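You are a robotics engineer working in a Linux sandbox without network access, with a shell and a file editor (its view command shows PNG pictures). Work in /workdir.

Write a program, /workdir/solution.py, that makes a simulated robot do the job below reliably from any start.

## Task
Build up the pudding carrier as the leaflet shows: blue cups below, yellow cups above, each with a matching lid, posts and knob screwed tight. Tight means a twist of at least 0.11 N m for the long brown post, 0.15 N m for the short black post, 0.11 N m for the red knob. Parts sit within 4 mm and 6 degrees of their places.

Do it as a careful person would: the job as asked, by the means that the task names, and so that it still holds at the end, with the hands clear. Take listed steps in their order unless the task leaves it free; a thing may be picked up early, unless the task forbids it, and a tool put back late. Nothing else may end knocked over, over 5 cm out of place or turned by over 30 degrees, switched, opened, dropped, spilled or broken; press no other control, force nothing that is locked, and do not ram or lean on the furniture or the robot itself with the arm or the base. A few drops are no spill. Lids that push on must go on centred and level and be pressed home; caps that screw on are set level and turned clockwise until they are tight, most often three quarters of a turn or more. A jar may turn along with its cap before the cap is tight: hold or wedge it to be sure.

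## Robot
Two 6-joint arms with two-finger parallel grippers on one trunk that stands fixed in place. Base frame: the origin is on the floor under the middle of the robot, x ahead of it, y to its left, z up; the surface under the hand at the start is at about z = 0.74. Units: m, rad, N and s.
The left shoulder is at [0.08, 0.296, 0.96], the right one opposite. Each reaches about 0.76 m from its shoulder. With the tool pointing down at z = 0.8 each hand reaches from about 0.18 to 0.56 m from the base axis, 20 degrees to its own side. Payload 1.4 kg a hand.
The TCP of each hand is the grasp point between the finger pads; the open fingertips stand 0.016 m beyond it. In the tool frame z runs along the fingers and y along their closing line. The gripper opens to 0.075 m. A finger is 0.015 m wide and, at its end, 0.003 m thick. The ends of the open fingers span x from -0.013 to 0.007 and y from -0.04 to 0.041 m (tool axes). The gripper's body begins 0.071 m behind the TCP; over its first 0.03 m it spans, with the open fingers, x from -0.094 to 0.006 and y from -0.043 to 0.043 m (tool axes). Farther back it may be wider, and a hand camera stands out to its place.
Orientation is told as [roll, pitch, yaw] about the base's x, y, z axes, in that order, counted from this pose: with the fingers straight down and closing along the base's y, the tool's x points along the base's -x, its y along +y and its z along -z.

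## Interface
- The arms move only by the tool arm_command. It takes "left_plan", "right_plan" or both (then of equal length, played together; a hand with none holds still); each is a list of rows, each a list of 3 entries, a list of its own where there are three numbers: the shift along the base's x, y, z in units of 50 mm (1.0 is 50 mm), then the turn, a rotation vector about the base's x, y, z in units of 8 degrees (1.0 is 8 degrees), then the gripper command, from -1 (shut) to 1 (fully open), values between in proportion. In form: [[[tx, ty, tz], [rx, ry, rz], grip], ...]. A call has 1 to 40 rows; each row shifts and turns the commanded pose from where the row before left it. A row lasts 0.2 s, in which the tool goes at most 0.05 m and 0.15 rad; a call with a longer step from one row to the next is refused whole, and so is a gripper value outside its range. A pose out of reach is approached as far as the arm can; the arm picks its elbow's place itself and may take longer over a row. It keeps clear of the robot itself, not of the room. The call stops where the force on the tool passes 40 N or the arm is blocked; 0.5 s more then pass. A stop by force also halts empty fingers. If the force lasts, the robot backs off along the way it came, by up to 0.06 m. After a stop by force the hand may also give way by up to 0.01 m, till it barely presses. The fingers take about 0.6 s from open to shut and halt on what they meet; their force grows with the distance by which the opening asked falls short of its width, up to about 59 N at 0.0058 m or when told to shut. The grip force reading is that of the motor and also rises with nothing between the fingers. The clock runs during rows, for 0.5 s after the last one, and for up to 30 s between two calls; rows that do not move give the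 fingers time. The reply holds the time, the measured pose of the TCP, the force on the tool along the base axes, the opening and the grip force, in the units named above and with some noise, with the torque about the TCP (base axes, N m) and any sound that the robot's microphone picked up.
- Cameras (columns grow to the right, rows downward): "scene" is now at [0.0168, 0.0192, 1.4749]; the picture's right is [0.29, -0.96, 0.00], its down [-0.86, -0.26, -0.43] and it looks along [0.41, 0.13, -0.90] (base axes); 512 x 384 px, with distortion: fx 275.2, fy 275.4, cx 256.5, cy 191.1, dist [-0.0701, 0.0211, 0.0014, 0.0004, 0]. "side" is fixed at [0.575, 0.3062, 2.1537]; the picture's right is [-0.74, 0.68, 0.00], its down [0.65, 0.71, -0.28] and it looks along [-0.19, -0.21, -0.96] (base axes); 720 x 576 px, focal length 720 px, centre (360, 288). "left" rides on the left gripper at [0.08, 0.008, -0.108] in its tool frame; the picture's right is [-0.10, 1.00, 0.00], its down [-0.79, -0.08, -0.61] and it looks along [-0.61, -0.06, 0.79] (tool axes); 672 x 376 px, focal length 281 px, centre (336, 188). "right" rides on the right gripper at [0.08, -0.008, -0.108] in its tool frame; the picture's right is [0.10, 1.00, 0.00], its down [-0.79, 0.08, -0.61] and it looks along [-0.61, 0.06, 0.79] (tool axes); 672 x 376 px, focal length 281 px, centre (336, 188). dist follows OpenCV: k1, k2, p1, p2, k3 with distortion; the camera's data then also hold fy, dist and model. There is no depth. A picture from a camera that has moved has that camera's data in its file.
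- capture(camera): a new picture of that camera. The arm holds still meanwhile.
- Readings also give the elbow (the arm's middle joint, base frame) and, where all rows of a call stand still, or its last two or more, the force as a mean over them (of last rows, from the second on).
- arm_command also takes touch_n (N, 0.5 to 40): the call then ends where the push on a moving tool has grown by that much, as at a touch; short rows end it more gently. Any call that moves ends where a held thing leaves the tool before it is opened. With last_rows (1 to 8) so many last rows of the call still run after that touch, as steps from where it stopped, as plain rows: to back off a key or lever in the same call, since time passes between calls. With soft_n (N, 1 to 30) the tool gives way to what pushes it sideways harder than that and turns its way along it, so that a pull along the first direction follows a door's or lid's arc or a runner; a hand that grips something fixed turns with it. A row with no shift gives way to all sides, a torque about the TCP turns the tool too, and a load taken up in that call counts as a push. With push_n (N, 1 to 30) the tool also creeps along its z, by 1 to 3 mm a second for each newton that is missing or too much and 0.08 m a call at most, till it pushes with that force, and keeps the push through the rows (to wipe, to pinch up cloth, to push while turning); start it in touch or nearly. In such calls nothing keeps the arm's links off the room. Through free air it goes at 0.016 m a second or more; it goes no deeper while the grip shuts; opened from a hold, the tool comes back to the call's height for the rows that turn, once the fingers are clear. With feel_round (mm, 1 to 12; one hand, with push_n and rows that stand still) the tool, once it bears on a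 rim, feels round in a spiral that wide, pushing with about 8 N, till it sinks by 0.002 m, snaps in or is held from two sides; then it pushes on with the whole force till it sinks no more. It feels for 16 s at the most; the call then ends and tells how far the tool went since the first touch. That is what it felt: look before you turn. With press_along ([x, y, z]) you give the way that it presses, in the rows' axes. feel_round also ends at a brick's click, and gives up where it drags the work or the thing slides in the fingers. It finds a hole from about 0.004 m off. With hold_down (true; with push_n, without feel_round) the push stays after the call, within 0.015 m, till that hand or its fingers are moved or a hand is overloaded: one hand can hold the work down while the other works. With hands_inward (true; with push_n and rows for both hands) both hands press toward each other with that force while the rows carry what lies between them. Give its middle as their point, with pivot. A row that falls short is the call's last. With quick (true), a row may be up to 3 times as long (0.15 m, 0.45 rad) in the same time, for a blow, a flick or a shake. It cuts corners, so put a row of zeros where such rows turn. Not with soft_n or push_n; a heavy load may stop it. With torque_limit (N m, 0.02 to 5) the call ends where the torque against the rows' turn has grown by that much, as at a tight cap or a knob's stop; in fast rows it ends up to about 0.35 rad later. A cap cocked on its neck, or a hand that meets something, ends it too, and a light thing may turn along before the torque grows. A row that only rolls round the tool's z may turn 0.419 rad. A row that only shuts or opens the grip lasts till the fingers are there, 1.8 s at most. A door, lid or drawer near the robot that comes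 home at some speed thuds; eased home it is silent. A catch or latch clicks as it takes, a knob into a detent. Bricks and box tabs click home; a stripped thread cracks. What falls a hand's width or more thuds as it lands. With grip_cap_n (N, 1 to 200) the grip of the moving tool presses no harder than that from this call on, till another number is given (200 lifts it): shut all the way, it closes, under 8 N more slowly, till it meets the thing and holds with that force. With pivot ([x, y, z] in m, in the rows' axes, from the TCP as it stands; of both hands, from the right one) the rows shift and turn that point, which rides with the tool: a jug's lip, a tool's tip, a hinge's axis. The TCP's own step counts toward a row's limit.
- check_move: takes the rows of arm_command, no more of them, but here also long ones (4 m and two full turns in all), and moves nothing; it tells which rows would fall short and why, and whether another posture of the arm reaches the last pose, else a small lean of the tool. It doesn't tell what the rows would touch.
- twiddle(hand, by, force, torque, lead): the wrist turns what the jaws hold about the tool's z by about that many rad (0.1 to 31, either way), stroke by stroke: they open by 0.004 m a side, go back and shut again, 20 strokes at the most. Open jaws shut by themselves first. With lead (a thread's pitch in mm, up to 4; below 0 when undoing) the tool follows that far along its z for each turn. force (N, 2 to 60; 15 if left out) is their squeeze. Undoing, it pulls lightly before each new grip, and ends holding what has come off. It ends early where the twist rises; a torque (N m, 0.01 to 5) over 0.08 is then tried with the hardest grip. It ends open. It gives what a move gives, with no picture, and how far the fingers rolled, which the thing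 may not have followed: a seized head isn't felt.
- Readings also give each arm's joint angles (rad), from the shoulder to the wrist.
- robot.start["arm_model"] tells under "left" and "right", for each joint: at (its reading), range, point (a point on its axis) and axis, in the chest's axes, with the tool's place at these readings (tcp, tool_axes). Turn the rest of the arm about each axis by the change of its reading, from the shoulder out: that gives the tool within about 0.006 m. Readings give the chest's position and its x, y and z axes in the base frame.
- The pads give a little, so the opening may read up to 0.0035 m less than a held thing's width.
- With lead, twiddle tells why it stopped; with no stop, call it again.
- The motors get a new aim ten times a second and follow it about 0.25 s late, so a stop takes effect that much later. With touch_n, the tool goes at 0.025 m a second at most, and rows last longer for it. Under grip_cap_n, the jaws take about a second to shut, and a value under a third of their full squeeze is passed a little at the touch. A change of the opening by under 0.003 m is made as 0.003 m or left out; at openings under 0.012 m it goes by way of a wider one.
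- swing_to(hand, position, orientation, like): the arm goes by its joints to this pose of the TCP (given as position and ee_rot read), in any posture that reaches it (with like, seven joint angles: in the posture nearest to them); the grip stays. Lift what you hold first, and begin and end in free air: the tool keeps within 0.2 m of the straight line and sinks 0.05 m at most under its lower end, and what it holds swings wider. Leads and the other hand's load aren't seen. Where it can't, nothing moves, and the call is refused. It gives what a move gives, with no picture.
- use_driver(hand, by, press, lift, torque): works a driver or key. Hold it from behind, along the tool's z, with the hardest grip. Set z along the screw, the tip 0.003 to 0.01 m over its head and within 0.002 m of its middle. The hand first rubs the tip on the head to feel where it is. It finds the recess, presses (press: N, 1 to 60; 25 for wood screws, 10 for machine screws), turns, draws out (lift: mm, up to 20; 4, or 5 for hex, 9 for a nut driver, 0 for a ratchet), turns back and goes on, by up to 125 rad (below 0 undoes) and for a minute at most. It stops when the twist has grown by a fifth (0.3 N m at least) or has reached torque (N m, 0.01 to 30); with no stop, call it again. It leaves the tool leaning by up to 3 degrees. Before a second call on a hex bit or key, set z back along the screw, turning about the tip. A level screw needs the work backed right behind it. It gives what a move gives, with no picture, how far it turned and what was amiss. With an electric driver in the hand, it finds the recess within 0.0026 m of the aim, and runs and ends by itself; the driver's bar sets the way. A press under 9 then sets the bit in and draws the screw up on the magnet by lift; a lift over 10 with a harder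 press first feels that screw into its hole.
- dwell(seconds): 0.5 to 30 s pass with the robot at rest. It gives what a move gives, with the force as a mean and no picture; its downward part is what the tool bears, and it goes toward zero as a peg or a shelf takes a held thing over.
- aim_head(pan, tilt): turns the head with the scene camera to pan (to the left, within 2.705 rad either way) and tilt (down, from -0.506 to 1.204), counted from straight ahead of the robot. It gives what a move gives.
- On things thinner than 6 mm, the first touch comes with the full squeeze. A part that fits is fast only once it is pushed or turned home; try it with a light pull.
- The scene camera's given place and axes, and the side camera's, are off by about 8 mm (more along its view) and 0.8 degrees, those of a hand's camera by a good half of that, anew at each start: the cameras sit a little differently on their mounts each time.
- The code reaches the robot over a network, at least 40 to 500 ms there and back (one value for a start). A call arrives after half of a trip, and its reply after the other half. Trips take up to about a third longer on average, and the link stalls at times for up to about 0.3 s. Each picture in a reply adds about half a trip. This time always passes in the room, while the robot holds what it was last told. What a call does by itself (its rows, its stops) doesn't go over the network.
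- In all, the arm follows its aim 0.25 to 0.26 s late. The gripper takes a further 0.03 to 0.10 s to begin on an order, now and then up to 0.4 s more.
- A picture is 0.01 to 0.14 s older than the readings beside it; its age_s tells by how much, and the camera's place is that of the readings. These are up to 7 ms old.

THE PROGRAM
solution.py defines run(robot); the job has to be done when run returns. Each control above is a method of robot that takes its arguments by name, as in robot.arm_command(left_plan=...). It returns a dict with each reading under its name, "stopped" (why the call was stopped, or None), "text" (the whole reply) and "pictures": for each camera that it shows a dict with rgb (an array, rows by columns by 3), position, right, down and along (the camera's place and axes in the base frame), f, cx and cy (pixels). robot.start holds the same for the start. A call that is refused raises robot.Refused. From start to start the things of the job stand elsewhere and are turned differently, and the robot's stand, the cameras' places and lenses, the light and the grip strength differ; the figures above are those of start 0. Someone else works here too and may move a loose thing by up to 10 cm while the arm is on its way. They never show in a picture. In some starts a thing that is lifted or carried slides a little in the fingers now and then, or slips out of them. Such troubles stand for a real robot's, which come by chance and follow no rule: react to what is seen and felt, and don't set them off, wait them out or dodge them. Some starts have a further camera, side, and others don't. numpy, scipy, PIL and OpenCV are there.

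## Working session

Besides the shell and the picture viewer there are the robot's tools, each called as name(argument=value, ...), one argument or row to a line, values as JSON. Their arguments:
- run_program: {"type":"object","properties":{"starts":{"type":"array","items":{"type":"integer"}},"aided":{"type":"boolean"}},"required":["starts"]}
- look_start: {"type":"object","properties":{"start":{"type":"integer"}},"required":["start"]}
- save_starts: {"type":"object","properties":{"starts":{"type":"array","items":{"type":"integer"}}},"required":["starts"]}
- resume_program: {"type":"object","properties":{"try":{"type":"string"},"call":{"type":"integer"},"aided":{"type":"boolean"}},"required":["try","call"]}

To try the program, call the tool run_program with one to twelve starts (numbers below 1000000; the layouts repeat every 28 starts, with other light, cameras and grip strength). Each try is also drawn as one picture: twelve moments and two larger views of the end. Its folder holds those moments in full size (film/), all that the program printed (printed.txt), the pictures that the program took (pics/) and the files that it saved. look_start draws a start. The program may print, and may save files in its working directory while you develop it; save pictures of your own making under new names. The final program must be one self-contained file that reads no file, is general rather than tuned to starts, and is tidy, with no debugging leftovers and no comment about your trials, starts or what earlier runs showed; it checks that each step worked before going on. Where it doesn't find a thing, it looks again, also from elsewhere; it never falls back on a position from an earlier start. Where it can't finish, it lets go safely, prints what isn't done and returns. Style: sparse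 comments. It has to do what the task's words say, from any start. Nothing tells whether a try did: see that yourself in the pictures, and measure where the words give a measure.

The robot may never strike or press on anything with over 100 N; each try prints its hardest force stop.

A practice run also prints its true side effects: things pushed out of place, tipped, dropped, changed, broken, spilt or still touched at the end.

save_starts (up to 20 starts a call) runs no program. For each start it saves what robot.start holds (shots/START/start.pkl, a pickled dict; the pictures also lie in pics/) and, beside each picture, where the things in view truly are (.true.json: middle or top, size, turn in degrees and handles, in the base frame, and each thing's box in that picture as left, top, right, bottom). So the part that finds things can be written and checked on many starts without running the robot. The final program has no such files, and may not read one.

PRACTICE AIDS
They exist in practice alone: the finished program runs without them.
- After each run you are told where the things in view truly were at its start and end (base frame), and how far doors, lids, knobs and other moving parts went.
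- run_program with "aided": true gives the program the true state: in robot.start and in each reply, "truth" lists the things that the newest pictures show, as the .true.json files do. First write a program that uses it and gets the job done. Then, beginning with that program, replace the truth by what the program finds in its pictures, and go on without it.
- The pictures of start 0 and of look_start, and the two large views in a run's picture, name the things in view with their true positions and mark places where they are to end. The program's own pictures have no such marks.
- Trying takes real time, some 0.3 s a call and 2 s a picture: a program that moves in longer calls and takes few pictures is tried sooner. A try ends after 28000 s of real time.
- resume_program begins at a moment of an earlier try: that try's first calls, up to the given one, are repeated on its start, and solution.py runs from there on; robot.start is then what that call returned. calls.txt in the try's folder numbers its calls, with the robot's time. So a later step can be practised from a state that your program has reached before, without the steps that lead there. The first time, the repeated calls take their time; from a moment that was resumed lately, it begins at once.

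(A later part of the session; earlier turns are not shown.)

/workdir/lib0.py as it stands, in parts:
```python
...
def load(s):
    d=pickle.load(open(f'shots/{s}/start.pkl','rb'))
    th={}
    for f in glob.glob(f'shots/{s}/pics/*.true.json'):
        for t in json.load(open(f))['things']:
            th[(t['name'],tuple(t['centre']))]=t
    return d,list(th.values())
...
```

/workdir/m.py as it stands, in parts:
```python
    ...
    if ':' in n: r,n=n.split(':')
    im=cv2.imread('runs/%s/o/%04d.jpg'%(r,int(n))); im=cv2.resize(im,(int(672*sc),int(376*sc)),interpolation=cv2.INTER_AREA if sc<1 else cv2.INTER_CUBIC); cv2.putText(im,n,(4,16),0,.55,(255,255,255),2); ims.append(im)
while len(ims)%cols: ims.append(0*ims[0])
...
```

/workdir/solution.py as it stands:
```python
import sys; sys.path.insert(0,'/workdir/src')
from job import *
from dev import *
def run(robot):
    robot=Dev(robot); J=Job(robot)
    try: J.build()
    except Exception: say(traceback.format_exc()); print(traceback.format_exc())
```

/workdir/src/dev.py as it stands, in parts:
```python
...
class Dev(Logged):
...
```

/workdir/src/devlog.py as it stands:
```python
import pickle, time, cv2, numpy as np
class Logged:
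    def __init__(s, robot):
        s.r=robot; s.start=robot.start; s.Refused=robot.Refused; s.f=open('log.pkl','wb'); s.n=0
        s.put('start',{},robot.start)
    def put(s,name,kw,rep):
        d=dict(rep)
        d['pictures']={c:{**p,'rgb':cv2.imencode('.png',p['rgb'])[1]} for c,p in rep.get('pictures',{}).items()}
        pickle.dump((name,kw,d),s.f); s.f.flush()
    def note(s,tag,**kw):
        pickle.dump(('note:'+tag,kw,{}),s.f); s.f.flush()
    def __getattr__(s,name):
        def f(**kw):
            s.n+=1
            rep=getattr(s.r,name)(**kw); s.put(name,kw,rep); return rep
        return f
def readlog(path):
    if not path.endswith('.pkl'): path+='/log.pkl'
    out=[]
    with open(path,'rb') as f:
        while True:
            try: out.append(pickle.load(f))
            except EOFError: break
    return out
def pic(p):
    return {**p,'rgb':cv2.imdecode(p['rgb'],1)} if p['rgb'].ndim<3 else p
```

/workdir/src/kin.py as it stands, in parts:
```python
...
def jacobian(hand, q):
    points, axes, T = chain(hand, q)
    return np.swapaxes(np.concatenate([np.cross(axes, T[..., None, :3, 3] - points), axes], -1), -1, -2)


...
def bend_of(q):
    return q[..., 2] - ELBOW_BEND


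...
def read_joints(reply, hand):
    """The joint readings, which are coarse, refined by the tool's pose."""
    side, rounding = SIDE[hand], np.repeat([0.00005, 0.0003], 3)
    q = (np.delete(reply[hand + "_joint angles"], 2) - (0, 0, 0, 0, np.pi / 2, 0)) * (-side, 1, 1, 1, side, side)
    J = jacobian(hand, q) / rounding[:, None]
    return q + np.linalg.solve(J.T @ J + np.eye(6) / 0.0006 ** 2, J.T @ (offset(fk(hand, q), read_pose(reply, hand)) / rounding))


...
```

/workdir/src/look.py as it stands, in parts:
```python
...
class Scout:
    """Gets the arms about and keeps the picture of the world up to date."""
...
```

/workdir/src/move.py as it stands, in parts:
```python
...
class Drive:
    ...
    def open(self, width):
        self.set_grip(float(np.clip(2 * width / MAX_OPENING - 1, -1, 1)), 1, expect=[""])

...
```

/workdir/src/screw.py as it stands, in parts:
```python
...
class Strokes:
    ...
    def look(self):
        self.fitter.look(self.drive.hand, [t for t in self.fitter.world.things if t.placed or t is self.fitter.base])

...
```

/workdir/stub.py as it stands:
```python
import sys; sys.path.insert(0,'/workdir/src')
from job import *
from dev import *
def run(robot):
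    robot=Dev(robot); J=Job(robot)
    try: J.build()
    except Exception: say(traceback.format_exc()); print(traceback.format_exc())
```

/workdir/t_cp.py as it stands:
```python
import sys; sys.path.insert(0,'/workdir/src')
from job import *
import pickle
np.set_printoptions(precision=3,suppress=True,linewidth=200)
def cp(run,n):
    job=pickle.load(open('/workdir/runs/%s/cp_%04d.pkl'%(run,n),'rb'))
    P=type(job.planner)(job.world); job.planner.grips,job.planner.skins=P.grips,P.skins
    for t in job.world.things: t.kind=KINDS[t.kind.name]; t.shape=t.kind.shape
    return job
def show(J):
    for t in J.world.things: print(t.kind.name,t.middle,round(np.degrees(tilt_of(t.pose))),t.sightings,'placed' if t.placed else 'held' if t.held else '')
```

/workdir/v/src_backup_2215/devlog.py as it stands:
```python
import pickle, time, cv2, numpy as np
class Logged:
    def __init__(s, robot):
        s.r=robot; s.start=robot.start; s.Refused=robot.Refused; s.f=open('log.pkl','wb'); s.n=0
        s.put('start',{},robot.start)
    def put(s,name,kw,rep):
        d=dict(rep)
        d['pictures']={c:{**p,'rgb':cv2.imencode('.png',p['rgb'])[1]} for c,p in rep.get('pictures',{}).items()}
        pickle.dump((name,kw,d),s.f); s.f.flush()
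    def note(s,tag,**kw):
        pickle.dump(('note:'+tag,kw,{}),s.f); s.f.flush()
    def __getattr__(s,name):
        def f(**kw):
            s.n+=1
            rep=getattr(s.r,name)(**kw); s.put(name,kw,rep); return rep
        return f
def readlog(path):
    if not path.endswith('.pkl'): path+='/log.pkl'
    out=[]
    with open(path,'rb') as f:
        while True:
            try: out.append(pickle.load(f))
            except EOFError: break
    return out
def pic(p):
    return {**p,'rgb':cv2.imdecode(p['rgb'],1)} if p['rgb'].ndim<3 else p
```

```bash
cd /workdir; cp stub.py solution.py; python3 - <<'E'
from t_cp import *
O=pickle.load(open('runs/021_start6/probe.pkl','rb'))
lag=np.array([a-q for j,a,q,w in O]); tau=np.array([jacobian('left',q).T@w for j,a,q,w in O]); w=np.array([o[3] for o in O])
for k in range(len(O)): print(O[k][0],(lag[k]*1000).round(0),tau[k].round(2),w[k][:3])
for j in range(6): print(j,np.polyfit(lag[:,j],tau[:,j],1),np.corrcoef(lag[:,j],tau[:,j])[0,1])
E
```

```text
0 [ -22.   80.   35. -129.  -62.   20.] [ 1.66 -6.14 -2.7   1.24  0.63 -0.27] [ 1.8  4.8 20.5]
0 [  -0.   79.   33. -126.  -21.   19.] [ 0.19 -5.53 -2.15  1.28  0.03 -0.12] [-1.   1.3 18.8]
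0 [ -23.   80.   35. -129.  -58.   22.] [ 1.91 -5.74 -2.16  1.45  0.75 -0.26] [ 1.   5.9 19.8]
0 [  -2.   78.   36. -128.  -18.   20.] [ 0.19 -4.92 -1.84  1.22  0.06 -0.15] [-1.   1.4 16.9]
0 [ -20.   79.   36. -128.  -22.   18.] [ 1.27 -6.04 -2.4   1.22  0.37 -0.19] [ 0.   4.3 20. ]
1 [ -18.   57.   32. -125.  -26.   18.] [ 1.23 -4.29 -1.92  0.75  0.45 -0.17] [ 1.2  3.6 14. ]
1 [ -17.  102.   38. -131.  -30.   18.] [ 1.17 -7.43 -3.42  1.18  0.33 -0.16] [ 1.1  3.4 23.9]
1 [ -17.   57.   31. -124.  -28.   18.] [ 1.03 -4.68 -2.64  0.38  0.38 -0.06] [ 2.5  2.1 14.3]
1 [ -17.  106.   31. -124.  -29.   18.] [ 1.24 -6.7  -2.41  1.63  0.42 -0.21] [-0.8  4.6 22.9]
1 [ -17.   80.   33. -126.  -29.   18.] [ 0.78 -5.51 -1.33  1.84  0.18 -0.17] [-3.   4.1 19.9]
2 [ -17.   72.   23. -141.  -28.   20.] [ 1.09 -5.25 -2.19  1.05  0.37 -0.15] [ 0.5  3.4 17.3]
2 [ -16.   86.   49. -117.  -31.   19.] [ 1.1  -7.08 -4.17  0.4   0.32 -0.05] [ 3.7  1.7 21.3]
2 [ -16.   71.   23. -142.  -29.   19.] [ 0.92 -4.86 -0.71  2.08  0.24 -0.18] [-3.6  4.8 18.5]
2 [ -16.   90.   42. -108.  -31.   18.] [ 0.91 -7.17 -4.04  0.66  0.16 -0.1 ] [ 3.2  1.5 22.3]
2 [ -16.   80.   34. -125.  -29.   19.] [ 0.9  -6.22 -1.77  1.9   0.24 -0.16] [-2.5  4.2 22.1]
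3 [ -16.   80.   33. -149.  -30.   18.] [ 0.75 -6.69 -2.7   1.39  0.22 -0.13] [-0.5  2.8 22.3]
3 [ -15.   78.   35. -104.  -31.   17.] [ 0.73 -5.99 -2.21  1.43  0.16 -0.2 ] [-0.9  3.1 20.4]
3 [ -15.   81.   31. -147.  -30.   20.] [ 1.01 -6.85 -3.2   1.11  0.26 -0.08] [ 1.1  2.7 22.2]
3 [-15.  82.  31. -99. -31.  18.] [ 0.89 -6.17 -3.11  0.75  0.2  -0.11] [ 1.6  2.2 19.4]
3 [ -15.   81.   32. -125.  -31.   17.] [ 1.19 -5.95 -2.12  1.45  0.36 -0.2 ] [-0.7  4.4 20.3]
4 [ -15.   80.   32. -125.  -54.   18.] [ 1.19 -6.29 -2.54  1.34  0.5  -0.19] [ 0.2  4.  21.1]
4 [ -15.   80.   33. -125.   -8.   20.] [ 0.94 -6.02 -2.22  1.4   0.22 -0.18] [-0.8  3.6 20.4]
4 [ -15.   80.   33. -125.  -54.   20.] [ 1.33 -5.93 -2.59  1.06  0.57 -0.2 ] [ 1.   4.1 19.4]
4 [ -11.   81.   33. -125.  -14.   18.] [ 0.54 -6.11 -2.34  1.37 -0.01 -0.15] [-1.   2.4 20.6]
4 [ -12.   81.   32. -124.  -37.   17.] [ 0.89 -6.19 -2.64  1.2   0.26 -0.19] [ 0.3  3.  20.5]
5 [ -11.   81.   32. -124.  -36.    4.] [ 1.13 -5.81 -2.58  1.07  0.35 -0.1 ] [ 0.9  3.2 19.1]
5 [ -13.   81.   32. -125.  -37.   30.] [ 0.85 -6.38 -3.05  0.99  0.29 -0.21] [ 1.3  2.5 20.6]
5 [ -13.   81.   31. -122.  -32.    9.] [ 0.51 -6.16 -2.94  0.93  0.09 -0.06] [ 0.7  1.3 19.8]
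5 [ -12.   82.   31. -124.  -37.   30.] [ 1.15 -5.71 -2.05  1.45  0.42 -0.3 ] [-0.3  4.4 19.7]
5 [ -13.   79.   34. -128.  -36.   14.] [ 0.99 -5.56 -1.73  1.58  0.39 -0.18] [-1.5  4.1 19.5]
0 [-63.542   0.054] -0.8185073969670111
1 [-63.104  -0.917] -0.8082223763527872
2 [-93.476   0.64 ] -0.6047809261354056
3 [-12.914  -0.398] -0.3389280355062747
4 [-11.181  -0.054] -0.7645545801518033
5 [-6.669 -0.039] -0.507194185446839
```

```bash
cd /workdir; python3 - <<'E'
from t_cp import *; from devlog import *
R=[]
for s in (6,9,18,20,0,12,15,25):
    last=None;n=-1
    for name,kw,d in readlog('runs/019_start%d'%s):
        if not name.startswith('note'): n+=1
        if name=='arm_command': last=(kw,d)
        if name=='note:aim':
            k,d=last; h='left' if 'left_plan' in k else 'right'; q=read_joints(d,h); e=jacobian(h,q)@kw['miss']
            R.append((s,n,kw['nis'],np.linalg.norm(e[:3])*1000,np.linalg.norm(e[3:])*1000,bend_of(q),len(k[h+'_plan'])))
R=np.array(R); print(np.percentile(R[:,2:5],[50,90,97,99],axis=0))
ok=~(((R[:,0]==6)&(R[:,1]>531))|((R[:,0]==18)&(R[:,1]>490)&(R[:,1]<530))|((R[:,0]==9)&(R[:,1]>664)&(R[:,1]<690))|((R[:,0]==20)&(R[:,1]>505)&(R[:,1]<522)))
print(R[ok&((R[:,2]>45)|(R[:,3]>11))].round(1))
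print(np.percentile(R[~ok][:,2:5],[25,50,90],axis=0))
E
```

```text
[[  2.329   3.58   10.217]
 [  8.872   9.254  25.366]
 [ 28.809  15.311  42.905]
 [148.295  35.017 117.412]]
[[  6.  251.    2.8  13.4  39.2   0.7   1. ]
 [  6.  253.    4.3  11.3  30.7   0.7   1. ]
 [  6.  345.   17.6  12.5  33.5   1.4   4. ]
 [  6.  347.   53.5  27.   64.5   0.8  16. ]
 [  6.  354.    6.9  18.5  45.4   0.8   1. ]
 [  6.  355.    4.5  19.   44.2   0.8   1. ]
 [  6.  356.    6.3  18.9  43.1   0.8   1. ]
 [  6.  402.    2.4  15.3  34.6   0.9   1. ]
 [  6.  404.    2.4  12.4  25.    0.9   1. ]
 [  6.  417.   11.8  11.7  27.1   0.4   4. ]
 [  9.  202.    3.5  12.9  23.6   0.6   1. ]
 [  9.  217.   11.4  11.9  27.1   0.6   4. ]
 [  9.  246.    2.5  11.2  27.    1.1   1. ]
 [  9.  247.    1.1  13.2  26.2   1.1   1. ]
 [  9.  249.    1.8  13.3  33.7   1.1   1. ]
 [  9.  318.   15.4  11.1  27.9   1.    4. ]
 [  9.  345.    3.1  12.6  34.3   0.9   1. ]
 [  9.  346.    2.2  13.3  27.9   0.9   1. ]
 [  9.  347.    1.9  14.8  30.4   0.9   1. ]
 [  9.  382.   10.4  11.4  20.    0.8   3. ]
 [  9.  388.    1.8  11.4  20.7   1.7   1. ]
 [  9.  389.    1.9  14.3  30.5   1.7   1. ]
 [  9.  390.    2.6  18.   40.4   1.7   1. ]
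 [  9.  445.    1.8  11.9  24.6   0.7   1. ]
 [  9.  502.   55.7  11.9  48.    0.3  16. ]
 [  9.  505.  199.6  39.  116.1   0.6   7. ]
 [  9.  507.   70.3   6.9  41.8   0.6   4. ]
 [  9.  508.    8.6  11.1  38.    0.7   1. ]
 [  9.  514.    3.4  11.5  42.9   0.7  21. ]
 [  9.  691.   65.1  15.4  63.3   0.7  21. ]
 [  9.  693.   26.8  11.7  47.3   0.7   2. ]
 [  9.  694.   37.9  13.4  40.6   0.7   2. ]
 [  9.  702.    6.4  15.2  56.7   0.7   2. ]
 [  9.  703.    6.4  12.7  44.6   0.6   1. ]
 [  9.  704.    9.6  13.5  46.1   0.6   1. ]
 [  9.  712.    2.8  12.6  40.4   0.6   1. ]
 [  9.  730.    2.   11.   36.3   0.6   1. ]
 [ 18.  180.    5.3  11.8  29.9   0.8  12. ]
 [ 18.  210.   23.5  12.9  31.1   0.7   3. ]
 [ 18.  217.    1.9  12.   37.2   0.7   1. ]
 [ 18.  224.    5.2  11.9  21.6   0.8  17. ]
 [ 18.  234.   31.3  20.3  39.7   0.5   3. ]
 [ 18.  241.    3.2  11.   22.2   2.2   1. ]
 [ 18.  242.    4.9  11.2  30.2   2.2   1. ]
 [ 18.  267.    1.5  12.1  28.4   0.8   1. ]
 [ 18.  268.    3.   12.8  30.1   0.8   1. ]
 [ 18.  269.    2.   14.6  32.9   0.8   1. ]
 [ 18.  270.    4.3  12.   14.7   0.8   1. ]
 [ 18.  326.   15.7  12.2  28.9   1.3   4. ]
 [ 18.  328.    6.5  12.2  39.2   0.7  16. ]
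 [ 18.  332.    3.2  11.4  29.2   0.7   1. ]
 [ 18.  333.    3.3  15.7  42.9   0.7   1. ]
 [ 18.  334.    6.1  16.9  43.2   0.7   1. ]
 [ 18.  335.    3.1  19.2  40.2   0.7   1. ]
 [ 18.  336.    6.   21.7  48.1   0.7   1. ]
 [ 18.  337.   12.8  15.8  31.1   0.8   1. ]
 [ 18.  359.    2.1  14.   38.    0.8   1. ]
 [ 18.  379.    2.6  14.5  38.2   0.9   1. ]
 [ 18.  530.   50.3  14.7  50.    0.8  19. ]
 [ 18.  541.    3.5  13.8  41.8   0.9   1. ]
 [ 20.  192.    2.1  12.4  23.7   1.    1. ]
 [ 20.  193.    4.7  15.9  35.8   1.    1. ]
 [ 20.  194.    4.2  18.5  36.    1.    1. ]
 [ 20.  234.    1.7  11.8  27.2   1.1   1. ]
 [ 20.  235.    1.3  14.7  32.    1.1   1. ]
 [ 20.  236.    3.6  17.2  39.3   1.1   1. ]
 [ 20.  328.    2.6  12.9  37.    0.8   1. ]
 [ 20.  329.    2.4  13.1  31.3   0.8   1. ]
 [ 20.  331.    4.8  11.5  33.4   0.8   1. ]
 [ 20.  351.    1.4  13.   31.8   0.9   1. ]
 [ 20.  371.    3.4  14.3  35.3   0.6   1. ]
 [ 20.  372.    4.7  16.1  35.5   0.6   1. ]
 [ 20.  373.    2.6  19.1  41.8   0.6   1. ]
 [ 20.  375.    5.8  17.2  39.8   0.6   1. ]
 [ 20.  528.    4.1  12.4  37.2   0.7  21. ]
 [ 20.  531.    3.   12.1  41.3   0.7   1. ]
 [ 20.  555.    2.4  11.8  38.4   0.7   1. ]
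 [ 20.  661.  102.4  29.1 106.9   0.6   9. ]
 [ 12.  247.    5.   11.3  13.3   0.7  11. ]
 [ 12.  376.    8.8  12.4  33.    0.9   2. ]
 [ 12.  379.    1.9  11.8  27.8   0.9   1. ]
 [ 12.  380.    1.8  12.8  32.6   0.9   1. ]
 [ 12.  400.    3.2  15.3  25.7   1.    1. ]
 [ 12.  401.    5.2  15.9  29.    0.9   2. ]
 [ 12.  402.    3.4  17.2  30.1   0.9   2. ]
 [ 12.  404.    6.4  18.8  42.7   0.9   1. ]
 [ 12.  659.   87.6  13.7  55.5   0.6   7. ]
 [ 12.  883.   22.9  13.1  24.6   0.5   5. ]
 [ 12.  884.   32.7  11.1  20.4   1.5  12. ]
 [ 15.  327.   33.2  19.5  52.6   0.6  15. ]
 [ 15.  333.    2.   13.2  33.7   0.7   1. ]
 [ 15.  334.    1.4  13.2  33.5   0.7   1. ]
 [ 15.  335.    3.2  12.   30.7   0.7   1. ]
 [ 15.  400.    2.8  13.2  23.9   0.9   4. ]
 [ 15.  423.    3.1  13.6  24.4   0.9   4. ]
 [ 15.  432.    1.5  12.   33.9   0.9   1. ]
 [ 25.  246.   15.5  12.9  32.1   0.7   4. ]
 [ 25.  269.    3.3  14.9  43.7   2.3   1. ]
 [ 25.  270.    9.6  13.1  36.6   2.3   1. ]
 [ 25.  271.    1.6  13.2  34.2   2.3   1. ]
 [ 25.  272.    1.2  12.8  32.9   2.3   1. ]
 [ 25.  273.    3.9  13.5  36.1   2.3   1. ]]
[[ 17.262   9.604  27.31 ]
 [ 80.166  18.622  65.595]
 [293.288  44.256 158.505]]
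```

```bash
cd /workdir; cat > t_nd.py <<'E'
from t_cp import *; from devlog import *
import re
def trace(run,a,b):
    n=-1; txt={}
    for l in open('runs/%s/dev.txt'%run):
        m=re.match(r'(\d+)\|',l)
        if m and 'checkpoint' not in l: txt.setdefault(int(m[1]),[]).append(l.strip()[:150])
    for name,kw,d in readlog('runs/'+run):
        if not name.startswith('note'):
            if a<=n<=b: [print('   #',t) for t in txt.get(n,[])]
            n+=1
        if not a<=n<=b: continue
        if name=='arm_command':
            h='left' if 'left_plan' in kw else 'right'; print(n,h[0],len(kw[h+'_plan']),d[h+'_position'],'F',d[h+'_force'],'w',d[h+'_grip_width'],d['stopped'] or '',d.get('heard',''))
        elif name=='capture': print(n,'capture',kw['camera'])
        elif name=='note:aim': print('      miss',(kw['miss']*1000).round(),'nis %.0f'%kw['nis'])
        elif name=='note:nudge': print('      step',(kw['step']*1000).round(),'got',(kw['got']*1000).round(),'lead',(kw['lead']*1000).round(),'left',(kw['left']*1000).round(1),(kw['after']*1000).round(1))
if __name__=='__main__': trace(sys.argv[1],int(sys.argv[2]),int(sys.argv[3]))
E
python3 t_nd.py 019_start6 343 358; python3 t_nd.py 019_start18 331 338
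```

```text
343 r 2 [0.5163, -0.1858, 0.7807] F [-5.0, -1.4, 0.3] w 0.0437  
      miss [-0.  1. -0.  1.  1. -6.] nis 3
344 r 2 [0.5185, -0.1853, 0.7807] F [-0.3, -0.8, 1.2] w 0.0249  
   # 344|671   closed 24.90 left [ 0.7   -0.286  0.371]
345 r 4 [0.511, -0.1871, 0.8059] F [-5.3, -0.7, -3.4] w 0.0249  
      miss [-1. 14. 10.  9. -3.  0.] nis 18
346 capture right
   # 346|673   in hand True 0.68 [    8.9     0.2    21.2  1326.3 -2312.9  -351.8] [0.4 0.5 0.5 3.  3.5 5.4]
347 r 16 [0.4725, 0.0552, 0.9047] F [0.6, 0.4, -2.3] w 0.0249  
      miss [ 2. 53. -9. 20. -5. -1.] nis 54
348 capture right
   # 348|678   in hand True 0.69 [    8.9     0.2    21.1  1325.  -2313.1  -352.4] [0.4 0.4 0.4 2.3 2.9 4.8]
349 r 2 [0.471, 0.0546, 0.9025] F [5.9, 4.7, 0.6] w 0.0249  
      miss [ -3. -14.  40.  -9.  -8.   6.] nis 24
350 capture right
   # 350|680   in hand True 0.68 [    8.9     0.2    21.1  1324.7 -2314.1  -351.7] [0.4 0.4 0.4 2.1 2.7 4.6]
351 r 2 [0.4714, 0.0542, 0.9017] F [-5.1, -4.5, -3.3] w 0.0249  
      miss [-4. -8. 24. 12. -8.  5.] nis 25
352 r 1 [0.4737, 0.057, 0.9031] F [-1.7, -1.7, -1.9] w 0.0249  
      miss [ -3. -14.  20.  13.  -8.   4.] nis 11
      step [  0.   0.   0. -27.   6.   0.] got [  0.   1.  -3. -13.   3.  -1.] lead [  3.  15. -23. -14.   8.  -3.] left [4.8 5.2 3.2] [2.4 2.2 2. ]
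353 r 1 [0.4736, 0.0567, 0.9017] F [-5.3, -3.1, -3.0] w 0.0249  
      miss [ -4. -12.  23.  19.  -6.   5.] nis 6
      step [  0.   0.   0. -13.   0.   0.] got [-1.  3. -0.  1.  2.  1.] lead [  3.  11. -21. -19.   6.  -4.] left [2.4 2.2 2. ] [2.6 2.6 3.5]
354 r 1 [0.4766, 0.0581, 0.9038] F [7.1, 6.3, -1.9] w 0.0249  
      miss [-5. 14. 23.  8. -7.  6.] nis 7
      step [  0.  -5.   0. -13.   0.  -4.] got [ -1.  -3.   2. -15.  -1.  -2.] lead [  4. -14. -25. -11.   7.  -6.] left [2.6 2.6 3.5] [-0.7  1.2  2.4]
355 r 1 [0.4759, 0.0605, 0.9048] F [5.5, 4.3, -0.4] w 0.0249  
      miss [-2. 13. 29.  3. -0.  5.] nis 5
      step [ 0. -4.  0.  0.  7.  0.] got [ 2. -3.  4. -8.  6. -1.] lead [  2. -15. -25.  -4.   6.  -5.] left [-0.7  1.2  2.4] [ 0.2 -1.5  1.6]
356 r 1 [0.4754, 0.0581, 0.9041] F [7.6, 6.2, -1.3] w 0.0249  
      miss [-2. 13. 29.  0. -5.  2.] nis 6
      step [ 0. -4.  0.  5. -7.  0.] got [  0.  -2.   4.   4. -12.  -3.] lead [  2. -15. -26.   4.  -2.  -2.] left [ 0.2 -1.5  1.6] [0.7 0.8 2.3]
   # 356|687   over [0.7 0.8 2.3] [0.6 0.6 0.7 2.1 2.5 4.9] turn [ 0.196 -0.194 -0.411]
357 r 4 [0.4749, 0.0585, 0.8868] F [-0.7, -0.7, 0.4] w 0.0249  
   # 357|688   slid [-1.4 -0.6 17.6] turn [-0.144 -0.052  0.023]
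358 r 6 [0.4762, 0.0577, 0.8694] F [4.1, 3.8, 3.8] w 0.0249  
   # 358|690   slid [-0.023 -1.266  0.597] turn [ 0.036 -0.152  0.041]
331 capture right
   # 331|544   in hand True 0.70 [    8.2     0.     21.5  1331.4 -2310.9  -357.9] [0.4 0.5 0.5 2.5 2.8 4.7]
332 r 1 [0.475, 0.0482, 0.8934] F [0.0, -1.2, -2.7] w 0.0248  
      miss [-3. 14.  7.  8.  1.  5.] nis 3
      step [  0.  -4.   0. -24.   6.   0.] got [  2.  -2.   4. -15.   6.  -2.] lead [  2. -14. -10. -10.   5.  -4.] left [4.3 4.9 3.9] [3.9 1.  3.8]
333 r 1 [0.4769, 0.0468, 0.8932] F [-6.3, -4.7, -2.7] w 0.0248  
      miss [-4. 18. 10. 16.  0.  6.] nis 3
      step [  0.  -5.   0. -12.  -9.   0.] got [-2.  1. -1. -2. -8.  1.] lead [  4. -18. -10. -15.  -6.  -5.] left [3.9 1.  3.8] [1.9 2.5 4.1]
334 r 1 [0.4771, 0.0485, 0.8945] F [4.9, 2.8, -1.2] w 0.0248  
      miss [-2. 21. 11. 11. -6.  3.] nis 6
      step [  0.  -6.   0. -10.   4.   0.] got [ 1. -2.  1. -6.  3. -2.] lead [  2. -19. -16. -12.   6.  -3.] left [1.9 2.5 4.1] [1.6 0.7 2.8]
335 r 1 [0.4787, 0.05, 0.8943] F [3.8, 3.0, -1.6] w 0.0248  
      miss [-1. 23. 19. -2. -6.  2.] nis 3
      step [ 0. -4.  0. -5.  0.  5.] got [  1.   0.   3. -12.   1.   7.] lead [  1. -24. -16.   1.   6.   4.] left [1.6 0.7 2.8] [ 0.1 -1.   3. ]
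336 r 1 [0.4786, 0.048, 0.8939] F [3.2, 1.1, -2.8] w 0.0248  
      miss [-1. 29. 16.  2. -7. -1.] nis 6
      step [ 0. -6.  0.  4. -5. -4.] got [  0.  -0.  -0.   6. -11.  -5.] lead [  2. -30. -16.   4.  -1.  -5.] left [ 0.1 -1.   3. ] [0.1 1.2 3.4]
337 r 1 [0.4776, 0.0484, 0.895] F [3.1, 2.2, -3.1] w 0.0248  
      miss [-1. 16. 22. -6.  0.  5.] nis 13
      step [ 0. -7.  0.  0.  5.  0.] got [ 0. -5.  6. -2.  4.  0.] lead [  1. -23. -27.   7.   5.  -5.] left [0.1 1.2 3.4] [1.1 0.8 2.1]
   # 337|549   over [1.1 0.8 2.1] [0.7 0.8 0.8 2.4 2.8 5.6] turn [-0.341 -0.204  0.044]
338 r 4 [0.4786, 0.0468, 0.8751] F [-5.4, -3.6, -1.1] w 0.0248  
   # 338|551   slid [-0.8 -1.5 15.1] turn [-0.139 -0.173 -0.254]
```

```bash
cd /workdir; python3 - <<'E'
from t_cp import *; from devlog import *
import re,collections
K=np.array([80,80,80,10,10,10.]); R=collections.defaultdict(list)
for s in (6,9,18,20,0,12,15,25):
    run='019_start%d'%s; lifts={}; kind=None
    for l in open('runs/%s/dev.txt'%run):
        m=re.match(r'(\d+)\|\d+ take (.*?) (left|right)',l)
        if m: kind=m[2].split()[-1] if 'post' not in m[2] else m[2]
        m=re.match(r'(\d+)\|\d+ +closed',l)
        if m: lifts[int(m[1])+1]=kind
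    n=-1
    for name,kw,d in readlog('runs/'+run):
        if not name.startswith('note'): n+=1
        if name=='arm_command': last=(kw,d)
        if name=='note:aim' and n in lifts:
            k,d=last; h='left' if 'left_plan' in k else 'right'; q=read_joints(d,h); a=-jacobian(h,q)[2]/K/SCATTER; w=np.where(kw['moved'],1,.1)
            R[lifts[n]].append((a*w)@(kw['miss']/SCATTER)/((a*w)@a))
for k,v in R.items(): print(k,len(v),np.mean(v).round(2),np.median(v).round(2),np.std(v).round(2))
E
```

```text
long post 11 -0.02 -0.04 0.36
cup 46 1.13 1.16 0.58
short post 8 -0.2 -0.34 0.61
lid 40 -0.06 -0.07 0.62
tier 12 2.5 2.46 0.42
knob 5 -0.26 -0.38 0.23
```

```bash
cd /workdir; sed -n 18,24p runs/019_start15/dev.txt | cut -c1-170; sed -n 78,110p runs/019_start15/dev.txt | grep -v "checkpoint\|in hand" | cut -c1-170; ls runs/019_start15/o | awk '$1>"0255" && $1<"0325"' | tr '\n' ' '
```

```text
105|195   stroke 0.13  16.4  338 None Tz 0.04 F 50 [169, -90, -90, -143] z 14.5 base [0.8 4.5] -3.7
112|207   stroke 0.13  16.7  354 None Tz 0.08 F 47 [152, -90, -90, -143] z 14.2 base [1.  6.5] -4.6
113|209 checkpoint 
113|209 take blue cup right [ 0.386 -0.33   0.775] cost 1.55 tilt 0.03 tool 19.97 [0.458 0.097 0.767]
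121|224   closed 54.10 left [-0.51   0.425  0.093]
123|226   in hand False 0.60 [    7.3    -0.     26.5 -1735.1 -2259.2   306.5] [ 1.7  1.7  1.5 40.4 40.4  8.6]
123|226 SETBACK the blue cup can't be set down as it is held
250|431   over [-0.142  1.143  0.601]
252|434   down [ 1.3 -1.3  6.3]
258|439   over [ 0.3 -0.3  2.5]
260|442   down [ 0.7 -1.1  6. ]
264|445   over [-0.353  0.579 -0.161]
266|448   down [ 1.7 -2.8  5.6]
269|451   set blue lid True 0.84 [1.2 5.4 3.1 0. ] [ 1.1 -0.7  5.3]
271|456   again False 0.84 [1.3 5.3 3.1 0. ]
271|456 SETBACK the blue lid doesn't sit in its place
271|456 take blue lid left [0.376 0.044 0.82 ] cost 0.50 tilt 1.85 tool 1.85 [0.375 0.045 0.802]
276|468 take blue lid left [0.375 0.049 0.82 ] cost 0.57 tilt 19.97 tool 19.97 [0.375 0.045 0.802]
282|478   closed 14.70 left [ 0.889 -0.53   0.774]
289|487   over [ 0.256 -0.187  0.675]
291|489   down [ 1.2 -0.8  3. ]
294|492   set blue lid True 0.90 [0.7 4.1 2.8 0. ] [ 0.9 -0.1  4. ]
296|497   again True 0.83 [0.5 3.8 4.2 0. ]
296|497 SETBACK the blue lid doesn't sit in its place
296|497 take blue lid left [0.379 0.04  0.822] cost 0.50 tilt 0.93 tool 0.93 [0.378 0.04  0.805]
303|508   closed 15.00 left [-0.281  0.267  0.415]
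309|518   over [ 0.455 -0.616  0.378]
311|521   down [ 1.945 -0.789  1.545]
314|524   set blue lid True 0.93 [1.7 2.4 3.8 0. ] [ 1.8 -0.6  2.2]
314|524 take tier right [ 0.467 -0.19   0.764] cost 0.57 tilt 0.09 tool 19.94 [0.428 0.051 0.839]
324|541   closed 25.10 left [ 0.407 -0.034  0.218]
0262.jpg 0269.jpg 0271.jpg 0273.jpg 0275.jpg 0278.jpg 0280.jpg 0284.jpg 0286.jpg 0288.jpg 0294.jpg 0296.jpg 0299.jpg 0301.jpg 0305.jpg 0307.jpg 0309.jpg 0314.jpg 0318.jpg 0320.jpg 
```

```bash
cd /workdir; cat > m2.py <<'E'
import sys,cv2,numpy as np
# m2.py run cols scale x0 y0 x1 y1 n n ... cropped overlays
run,cols,sc=sys.argv[1],int(sys.argv[2]),float(sys.argv[3]); x0,y0,x1,y1=map(int,sys.argv[4:8]); ims=[]
for n in sys.argv[8:]:
    r=run
    if ':' in n: r,n=n.split(':')
    im=cv2.resize(cv2.imread('runs/%s/o/%04d.jpg'%(r,int(n))),(672,376))[y0:y1,x0:x1]; im=cv2.resize(im,None,fx=sc,fy=sc,interpolation=cv2.INTER_CUBIC); cv2.putText(im,n,(4,16),0,.55,(255,255,255),2); ims.append(im)
while len(ims)%cols: ims.append(0*ims[0])
cv2.imwrite('v/m.png',np.vstack([np.hstack(ims[i:i+cols]) for i in range(0,len(ims),cols)]))
E
cat > t_tt.py <<'E'
import sys; sys.path.insert(0,'src')
from devlog import *
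L=[x for x in readlog('runs/'+sys.argv[1]) if not x[0].startswith('note')]; last=None
for n in range(int(sys.argv[2]),min(int(sys.argv[3])+1,len(L))):
    d=L[n][2]
    if d.get('truth'):
        s=' '.join('%s(%.0f %.0f %.0f t%d)'%(t['name'][:1]+t['name'].split()[-1][:1],*(np.array(t['centre'])*1000),t['tilt']) for t in d['truth'] if any(k in t['name'] for k in sys.argv[4:]))
        if s!=last: print(n,s)
        last=s
E
python3 t_tt.py 019_start15 235 316 blue; python3 m2.py 019_start15 4 1.3 186 120 486 376 262 269 271 273 278 288 294 314
```

```text
235 bc(451 8 788 t0) bl(460 101 816 t0) bc(375 62 788 t0) bl(264 144 767 t0) bc(460 101 788 t0) bl(451 8 816 t0)
243 bc(451 8 788 t0) bl(460 101 816 t0) bc(375 62 788 t0) bl(264 146 767 t0) bc(460 101 788 t0) bl(451 8 816 t0)
244 bc(451 8 788 t0) bl(460 101 816 t0) bc(375 62 788 t0) bl(266 145 803 t0) bc(460 101 788 t0) bl(451 8 816 t0)
246 bc(451 8 788 t0) bl(460 101 816 t0) bc(375 62 788 t0) bl(375 63 842 t0) bc(460 101 788 t0) bl(451 8 816 t0)
248 bc(451 8 788 t0) bl(460 101 816 t0) bc(375 62 788 t0) bl(375 62 826 t0) bc(460 101 788 t0) bl(451 8 816 t0)
250 bc(451 8 788 t0) bl(460 101 816 t0) bc(375 62 788 t0) bl(377 48 825 t2) bc(460 101 788 t0) bl(451 8 816 t0)
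251 bc(451 8 788 t0) bl(460 101 816 t0) bc(375 62 788 t0) bl(377 48 822 t2) bc(460 101 788 t0) bl(451 8 816 t0)
253 bc(451 8 788 t0) bl(460 101 816 t0) bc(375 62 788 t0) bl(377 49 828 t2) bc(460 101 788 t0) bl(451 8 816 t0)
255 bc(451 8 788 t0) bl(460 101 816 t0) bc(375 62 788 t0) bl(378 48 828 t2) bc(460 101 788 t0) bl(451 8 816 t0)
256 bc(451 8 788 t0) bl(460 101 816 t0) bc(375 62 788 t0) bl(377 48 827 t2) bc(460 101 788 t0) bl(451 8 816 t0)
257 bc(451 8 788 t0) bl(460 101 816 t0) bc(375 62 788 t0) bl(376 49 823 t2) bc(460 101 788 t0) bl(451 8 816 t0)
258 bc(451 8 788 t0) bl(460 101 816 t0) bc(375 62 788 t0) bl(377 49 823 t2) bc(460 101 788 t0) bl(451 8 816 t0)
259 bc(451 8 788 t0) bl(460 101 816 t0) bc(375 62 788 t0) bl(377 49 822 t2) bc(460 101 788 t0) bl(451 8 816 t0)
260 bc(451 8 788 t0) bl(460 101 816 t0) bc(375 62 788 t1) bl(377 49 822 t1) bc(460 101 788 t0) bl(451 8 816 t0)
261 bc(451 8 788 t0) bl(460 101 816 t0) bc(375 62 788 t0) bl(376 50 827 t1) bc(460 101 788 t0) bl(451 8 816 t0)
263 bc(451 8 788 t0) bl(460 101 816 t0) bc(375 62 788 t0) bl(379 47 826 t1) bc(460 101 788 t0) bl(451 8 816 t0)
264 bc(451 8 788 t0) bl(460 101 816 t0) bc(375 62 788 t0) bl(377 48 826 t1) bc(460 101 788 t0) bl(451 8 816 t0)
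265 bc(451 8 788 t0) bl(460 101 816 t0) bc(375 62 788 t0) bl(378 47 822 t1) bc(460 101 788 t0) bl(451 8 816 t0)
267 bc(451 8 788 t0) bl(460 101 816 t0) bc(375 62 788 t0) bl(377 52 821 t18) bc(460 101 788 t0) bl(451 8 816 t0)
268 bc(451 8 788 t0) bl(460 101 816 t0) bc(375 62 788 t0) bl(376 54 820 t21) bc(460 101 788 t0) bl(451 8 816 t0)
282 bc(451 8 788 t0) bl(460 101 816 t0) bc(375 62 788 t0) bl(376 54 821 t21) bc(460 101 788 t0) bl(451 8 816 t0)
283 bc(451 8 788 t0) bl(460 101 816 t0) bc(375 62 788 t0) bl(374 55 854 t21) bc(460 101 788 t0) bl(451 8 816 t0)
285 bc(451 8 788 t0) bl(460 101 816 t0) bc(375 62 788 t0) bl(382 42 847 t5) bc(460 101 788 t0) bl(451 8 816 t0)
287 bc(451 8 788 t0) bl(460 101 816 t0) bc(375 62 788 t0) bl(381 43 831 t5) bc(460 101 788 t0) bl(451 8 816 t0)
289 bc(451 8 788 t0) bl(460 101 816 t0) bc(375 62 788 t0) bl(380 45 828 t5) bc(460 101 788 t0) bl(451 8 816 t0)
290 bc(451 8 788 t0) bl(460 101 816 t0) bc(375 62 788 t0) bl(381 44 823 t5) bc(460 101 788 t0) bl(451 8 816 t0)
292 bc(451 8 788 t0) bl(460 101 816 t0) bc(375 62 788 t0) bl(380 45 822 t0) bc(460 101 788 t0) bl(451 8 816 t0)
304 bc(451 8 788 t0) bl(460 101 816 t0) bc(375 62 788 t0) bl(380 45 855 t1) bc(460 101 788 t0) bl(451 8 816 t0)
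306 bc(451 8 788 t0) bl(460 101 816 t0) bc(375 62 788 t0) bl(386 46 849 t5) bc(460 101 788 t0) bl(451 8 816 t0)
308 bc(451 8 788 t0) bl(460 101 816 t0) bc(375 62 788 t0) bl(386 47 829 t6) bc(460 101 788 t0) bl(451 8 816 t0)
310 bc(451 8 788 t0) bl(460 101 816 t0) bc(375 61 789 t2) bl(387 46 822 t4) bc(460 101 788 t0) bl(451 8 816 t0)
311 bc(451 8 788 t0) bl(460 101 816 t0) bc(376 61 789 t3) bl(388 45 822 t4) bc(460 101 788 t0) bl(451 8 816 t0)
312 bc(451 8 788 t0) bl(460 101 816 t0) bc(375 62 788 t0) bl(387 46 822 t0) bc(460 101 788 t0) bl(451 8 816 t0)
```

View /workdir/v/m.png

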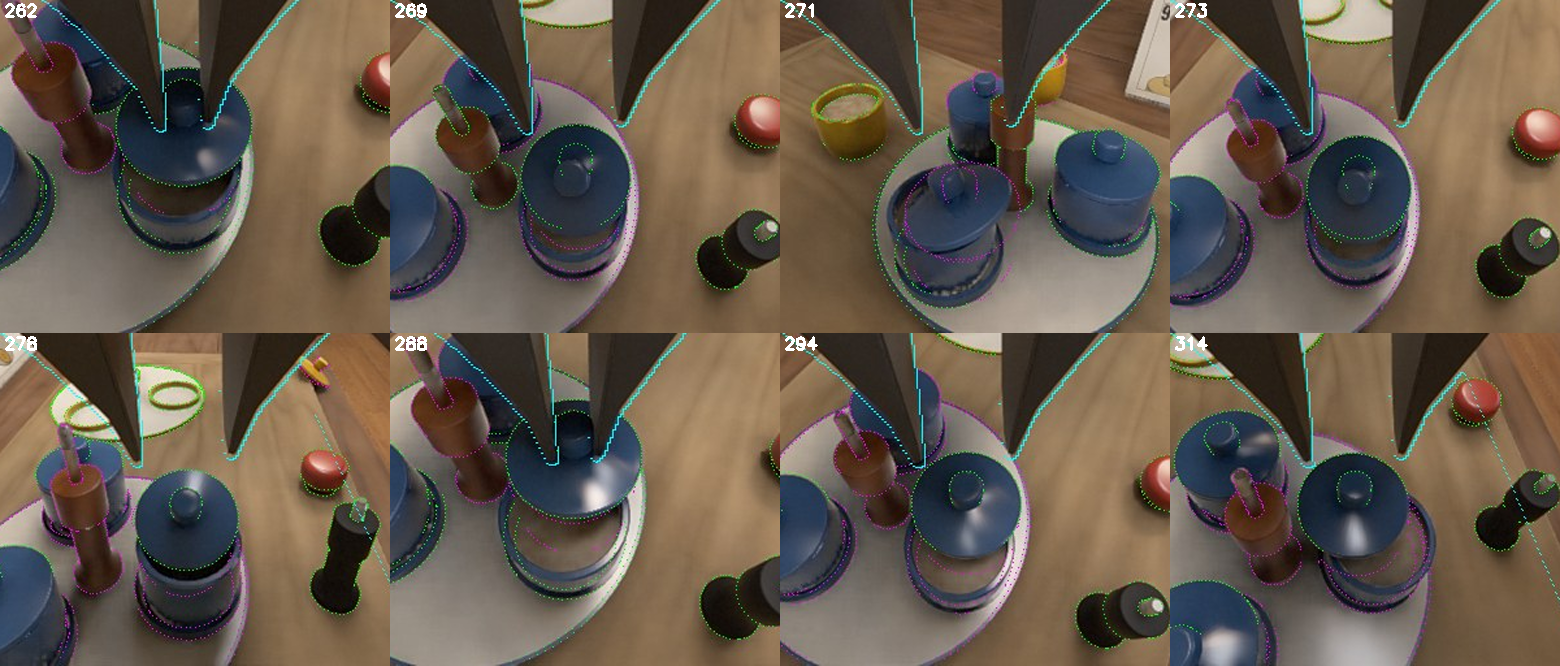

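```bash
cd /workdir; for s in 0 6 9 12 15 18 20 25; do awk -v s=$s '/ take /{k=$3" "$4} /in hand False|set .* False|again/{print s, k, $0}' runs/019_start$s/dev.txt | cut -c1-70; done; python3 m2.py 019_start15 4 1.3 186 120 486 376 123 019_start25:433 019_start25:435 019_start25:437
```

```text
0 blue cup 228|420   in hand False 0.81 [  -2.1    0.1   30.6 -823.1 3
0 blue cup 230|422   in hand False 0.81 [  -2.1    0.1   30.6 -823.1 3
6 blue cup 207|428   in hand False 0.65 [    8.2     0.2    26.6 -2038
6 blue cup 246|515   in hand False 0.60 [    8.2    -0.     26.  -2295
6 blue cup 248|517   in hand False 0.60 [    8.2    -0.     26.  -2295
6 blue cup 268|551   in hand False 0.70 [   13.1     0.9    26.7  1329
6 blue cup 270|553   in hand False 0.70 [   13.1     0.9    26.7  1329
6 yellow cup 395|745   in hand False 0.70 [   13.4    -0.     27.    3
6 yellow cup 399|752   in hand False 0.56 [   12.8     0.2    28.2   3
9 long post 43|83   in hand False 0.79 [   56.6     0.2    28.7    -6.
9 long post 45|85   in hand False 0.79 [   56.6     0.2    28.8    -5.
9 blue cup 197|386   in hand False 0.64 [    3.1     0.     27.1 -2119
9 blue cup 245|458   in hand False 0.55 [   12.7     0.2    25.2 -1637
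9 yellow cup 385|662   in hand False 0.80 [   19.5    -0.4    14.5    
9 yellow cup 387|664   in hand False 0.80 [   19.5    -0.4    14.5    
9 knob right 664|1173   again True 0.83 [0.8 3.7 0.7 0. ]
12 long post 43|92   in hand False 0.65 [   51.5    -0.    -22.3    -1
12 blue cup 256|497   in hand False 0.77 [   10.1    -0.     27.5  108
12 blue cup 258|499   in hand False 0.77 [   10.1    -0.1    27.5  108
12 yellow cup 373|688   in hand False 0.61 [   14.2    -0.1    26.9   
12 yellow cup 375|692   in hand False 0.61 [   14.3    -0.     26.9   
12 yellow cup 377|694   in hand False 0.61 [   14.4     0.     27.    
15 blue cup 123|226   in hand False 0.60 [    7.3    -0.     26.5 -173
15 blue cup 130|236   in hand False 0.58 [    6.7    -0.2    27.9 -173
15 blue cup 144|260   in hand False 0.58 [   -0.6    -0.2    28.1 -221
15 blue cup 164|294   in hand False 0.59 [    3.6    -0.     29.  -240
15 blue cup 166|302   in hand False 0.59 [    3.6    -0.     29.  -240
15 blue cup 168|304   in hand False 0.59 [    3.6    -0.1    29.  -240
15 blue cup 184|331   in hand False 0.79 [   -3.3     0.1    27.2     
15 blue cup 186|333   in hand False 0.79 [   -3.3     0.1    27.2     
15 blue lid 271|456   again False 0.84 [1.3 5.3 3.1 0. ]
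15 blue lid 296|497   again True 0.83 [0.5 3.8 4.2 0. ]
15 tier right 343|565   again True 0.71 [0.5 3.2 0.3 4.2]
15 tier left 368|599   again True 0.70 [ 0.4  3.8  0.3 -0.9]
15 tier left 391|630   again True 0.77 [1.  3.8 0.2 0.1]
15 tier left 414|660   again True 0.77 [0.9 3.8 0.2 0.2]
15 tier left 440|694   again True 0.75 [0.8 3.7 0.2 0.1]
18 long post 61|101   set long post False 0.62 [1.6 2.1 0.6 0. ] [ 0.7
18 long post 63|104   again True 0.77 [1.1 3.4 1.3 0. ]
18 blue cup 189|358   in hand False 0.62 [    6.      0.1    26.8  -72
18 blue cup 237|419   in hand False 0.71 [   23.2     0.7    16.6  -82
18 blue cup 239|421   in hand False 0.71 [   23.2     0.7    16.6  -82
18 blue cup 246|428   set blue cup False 0.71 [ 1.5 -1.3  0.6  0. ] [ 
18 blue cup 248|431   again True 0.77 [ 1.2 -1.2  0.6  0. ]
18 blue lid 261|449   in hand False 0.66 [   19.8    -0.3    18.5   28
18 blue lid 274|465   set blue lid False 0.70 [ 1.6 -0.1  0.5  0. ] [ 
18 blue lid 276|468   again True 0.95 [ 1.7 -0.   0.4  0. ]
18 yellow cup 355|575   in hand False 0.55 [    9.7     0.1    27.3 -1
18 yellow cup 357|576   in hand False 0.55 [    9.7     0.1    27.3 -1
18 yellow cup 373|594   in hand False 0.70 [   15.2     0.1    26.  -1
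18 yellow cup 375|598   in hand False 0.70 [   15.2     0.1    26.  -1
18 yellow cup 377|600   in hand False 0.70 [   15.1     0.1    26.  -1
18 yellow cup 397|626   in hand False 0.69 [   13.1     0.1    23.8  -
18 yellow cup 399|628   in hand False 0.69 [   13.1     0.1    23.8  -
18 knob left 671|1092   in hand False 0.69 [    8.1     0.1    20.   1
18 knob left 673|1094   in hand False 0.69 [    8.1     0.1    20.   1
20 blue cup 228|456   in hand False 0.77 [   12.6     0.3    26.5  -67
20 blue cup 230|462   in hand False 0.77 [   12.6     0.3    26.5  -67
20 blue cup 232|464   in hand False 0.77 [   12.6     0.2    26.6  -67
20 yellow cup 390|706   in hand False 0.73 [   10.6     0.3    25.    
20 yellow cup 392|708   in hand False 0.73 [   10.6     0.3    25.    
25 long post 68|147   in hand False 0.58 [ -61.8    0.3   11.1 2221.4 
25 long post 87|181   in hand False 0.71 [   57.4    -0.2    30.1   -1
25 long post 89|184   in hand False 0.71 [   57.4    -0.2    30.1   -1
25 long post 96|194   set long post False 0.71 [2.6 3.9 1.  0. ] [ 1.2
25 long post 98|198   again True 0.70 [1.4 2.4 0.3 0. ]
25 yellow cup 435|838   in hand False 0.68 [    0.7     0.4    25.8   
25 yellow cup 437|840   in hand False 0.68 [    0.7     0.4    25.8   
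```

View /workdir/v/m.png

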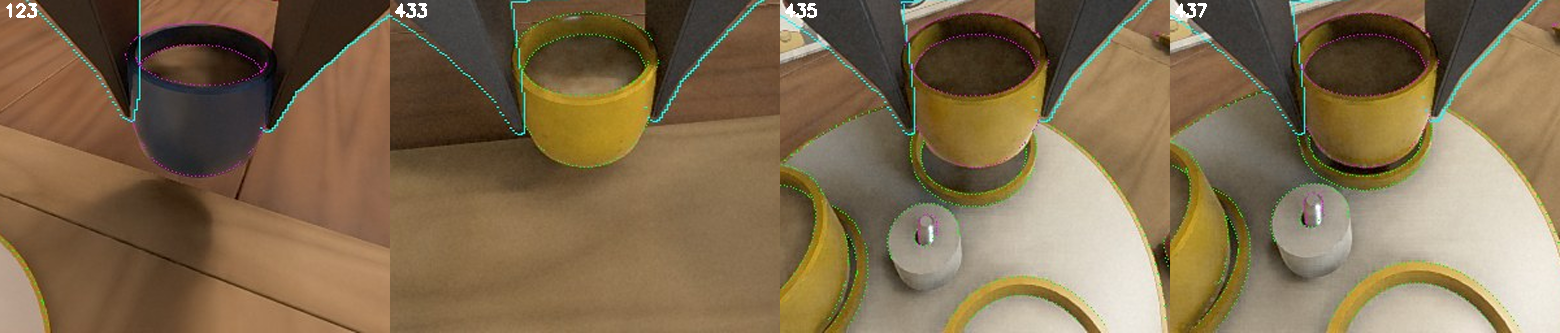

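```bash
cd /workdir; cp -r src src019; cat runs/019_start0/solution.py; cat > src/devstate.py <<'E'
import pickle
from world import *
class _P(pickle.Pickler):
    def persistent_id(s,o):
        if isinstance(o,Kind): return ('k',o.name)
        if isinstance(o,Shape): return ('s',next(n for n,k in KINDS.items() if k.shape is o))
        if isinstance(o,(Lens,Edges)): return ('n',0)
class _U(pickle.Unpickler):
    def persistent_load(s,p): return KINDS[p[1]] if p[0]=='k' else KINDS[p[1]].shape if p[0]=='s' else None
def save_state(W,path,*more):
    with open(path,'wb') as f: _P(f).dump((W,*more))
def load_state(path):
    with open(path,'rb') as f: out=_U(f).load()
    out[0].lenses=LENSES.setdefault(path.rsplit('/',2)[0],{}); return out
LENSES={}
E
cp src/devstate.py src019/; cat > t_replay19.py <<'E'
import sys,os,shutil; run=sys.argv[1]; sys.path.insert(0,'/workdir/src019')
src=open('/workdir/runs/%s/solution.py'%run).read().replace('/workdir/src','/workdir/src019')
from devlog import *; from devstate import *; import look, dev
L=[x for x in readlog('/workdir/runs/'+run) if not x[0].startswith('note')]
class Fake:
    class Refused(Exception): pass
    n=0
    def rep(s,d): return {**d,'pictures':{c:pic(p) for c,p in d['pictures'].items()}}
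    def __getattr__(s,name):
        def f(**kw):
            s.n+=1
            if L[s.n][0]!=name: print('DIVERGED',s.n); os._exit(0)
            return s.rep(L[s.n][2])
        return f
F=Fake(); F.start=F.rep(L[0][2]); os.makedirs('/workdir/runs/%s/w'%run,exist_ok=True); os.makedirs('/tmp/rp'+run,exist_ok=True); os.chdir('/tmp/rp'+run)
old=look.Scout.look
def new(s,camera,only=None):
    save_state(s.world,'/workdir/runs/%s/w/%04d.pkl'%(run,F.n+1),camera,only); return old(s,camera,only)
look.Scout.look=new; dev.Dev.drawn=lambda *a:None; dev.Dev.put=lambda *a:None
g={}; exec(src,g); g['run'](F); print(run,'done',F.n)
E
(export OMP_NUM_THREADS=1 OPENBLAS_NUM_THREADS=1; for s in 15 18 6 20 9 12 25 0; do echo 019_start$s; done | xargs -P2 -n1 python3 t_replay19.py > v/replay.txt 2>&1 &) ; sleep 5; cat v/replay.txt
```

```text
import sys; sys.path.insert(0,'/workdir/src')
from job import *
from dev import *
def tighten(J,S,twist,force):
    robot=J.robot; name=S.thing.kind.name
    below=lambda: np.arctan2(J.base.pose[1,0],J.base.pose[0,0])/DEGREE if name=='long post' else robot.yaws()[1]
    b0=below()
    for limit in (.07,.10,.13,.16,.19,.22,.26,.3):
        for k in range(2):
            if S.make(S.span/2-.2,.3,TIGHTENING,50,limit): break
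            if limit<.08: return False
            if (b0-below()+180)%360-180>3.5: return True
        if (b0-below()+180)%360-180>3.5: return True
    return True
Job.tighten=tighten
def run(robot):
    robot=Dev(robot); J=Job(robot)
    try: J.build()
    except Exception: say(traceback.format_exc()); print(traceback.format_exc())
```

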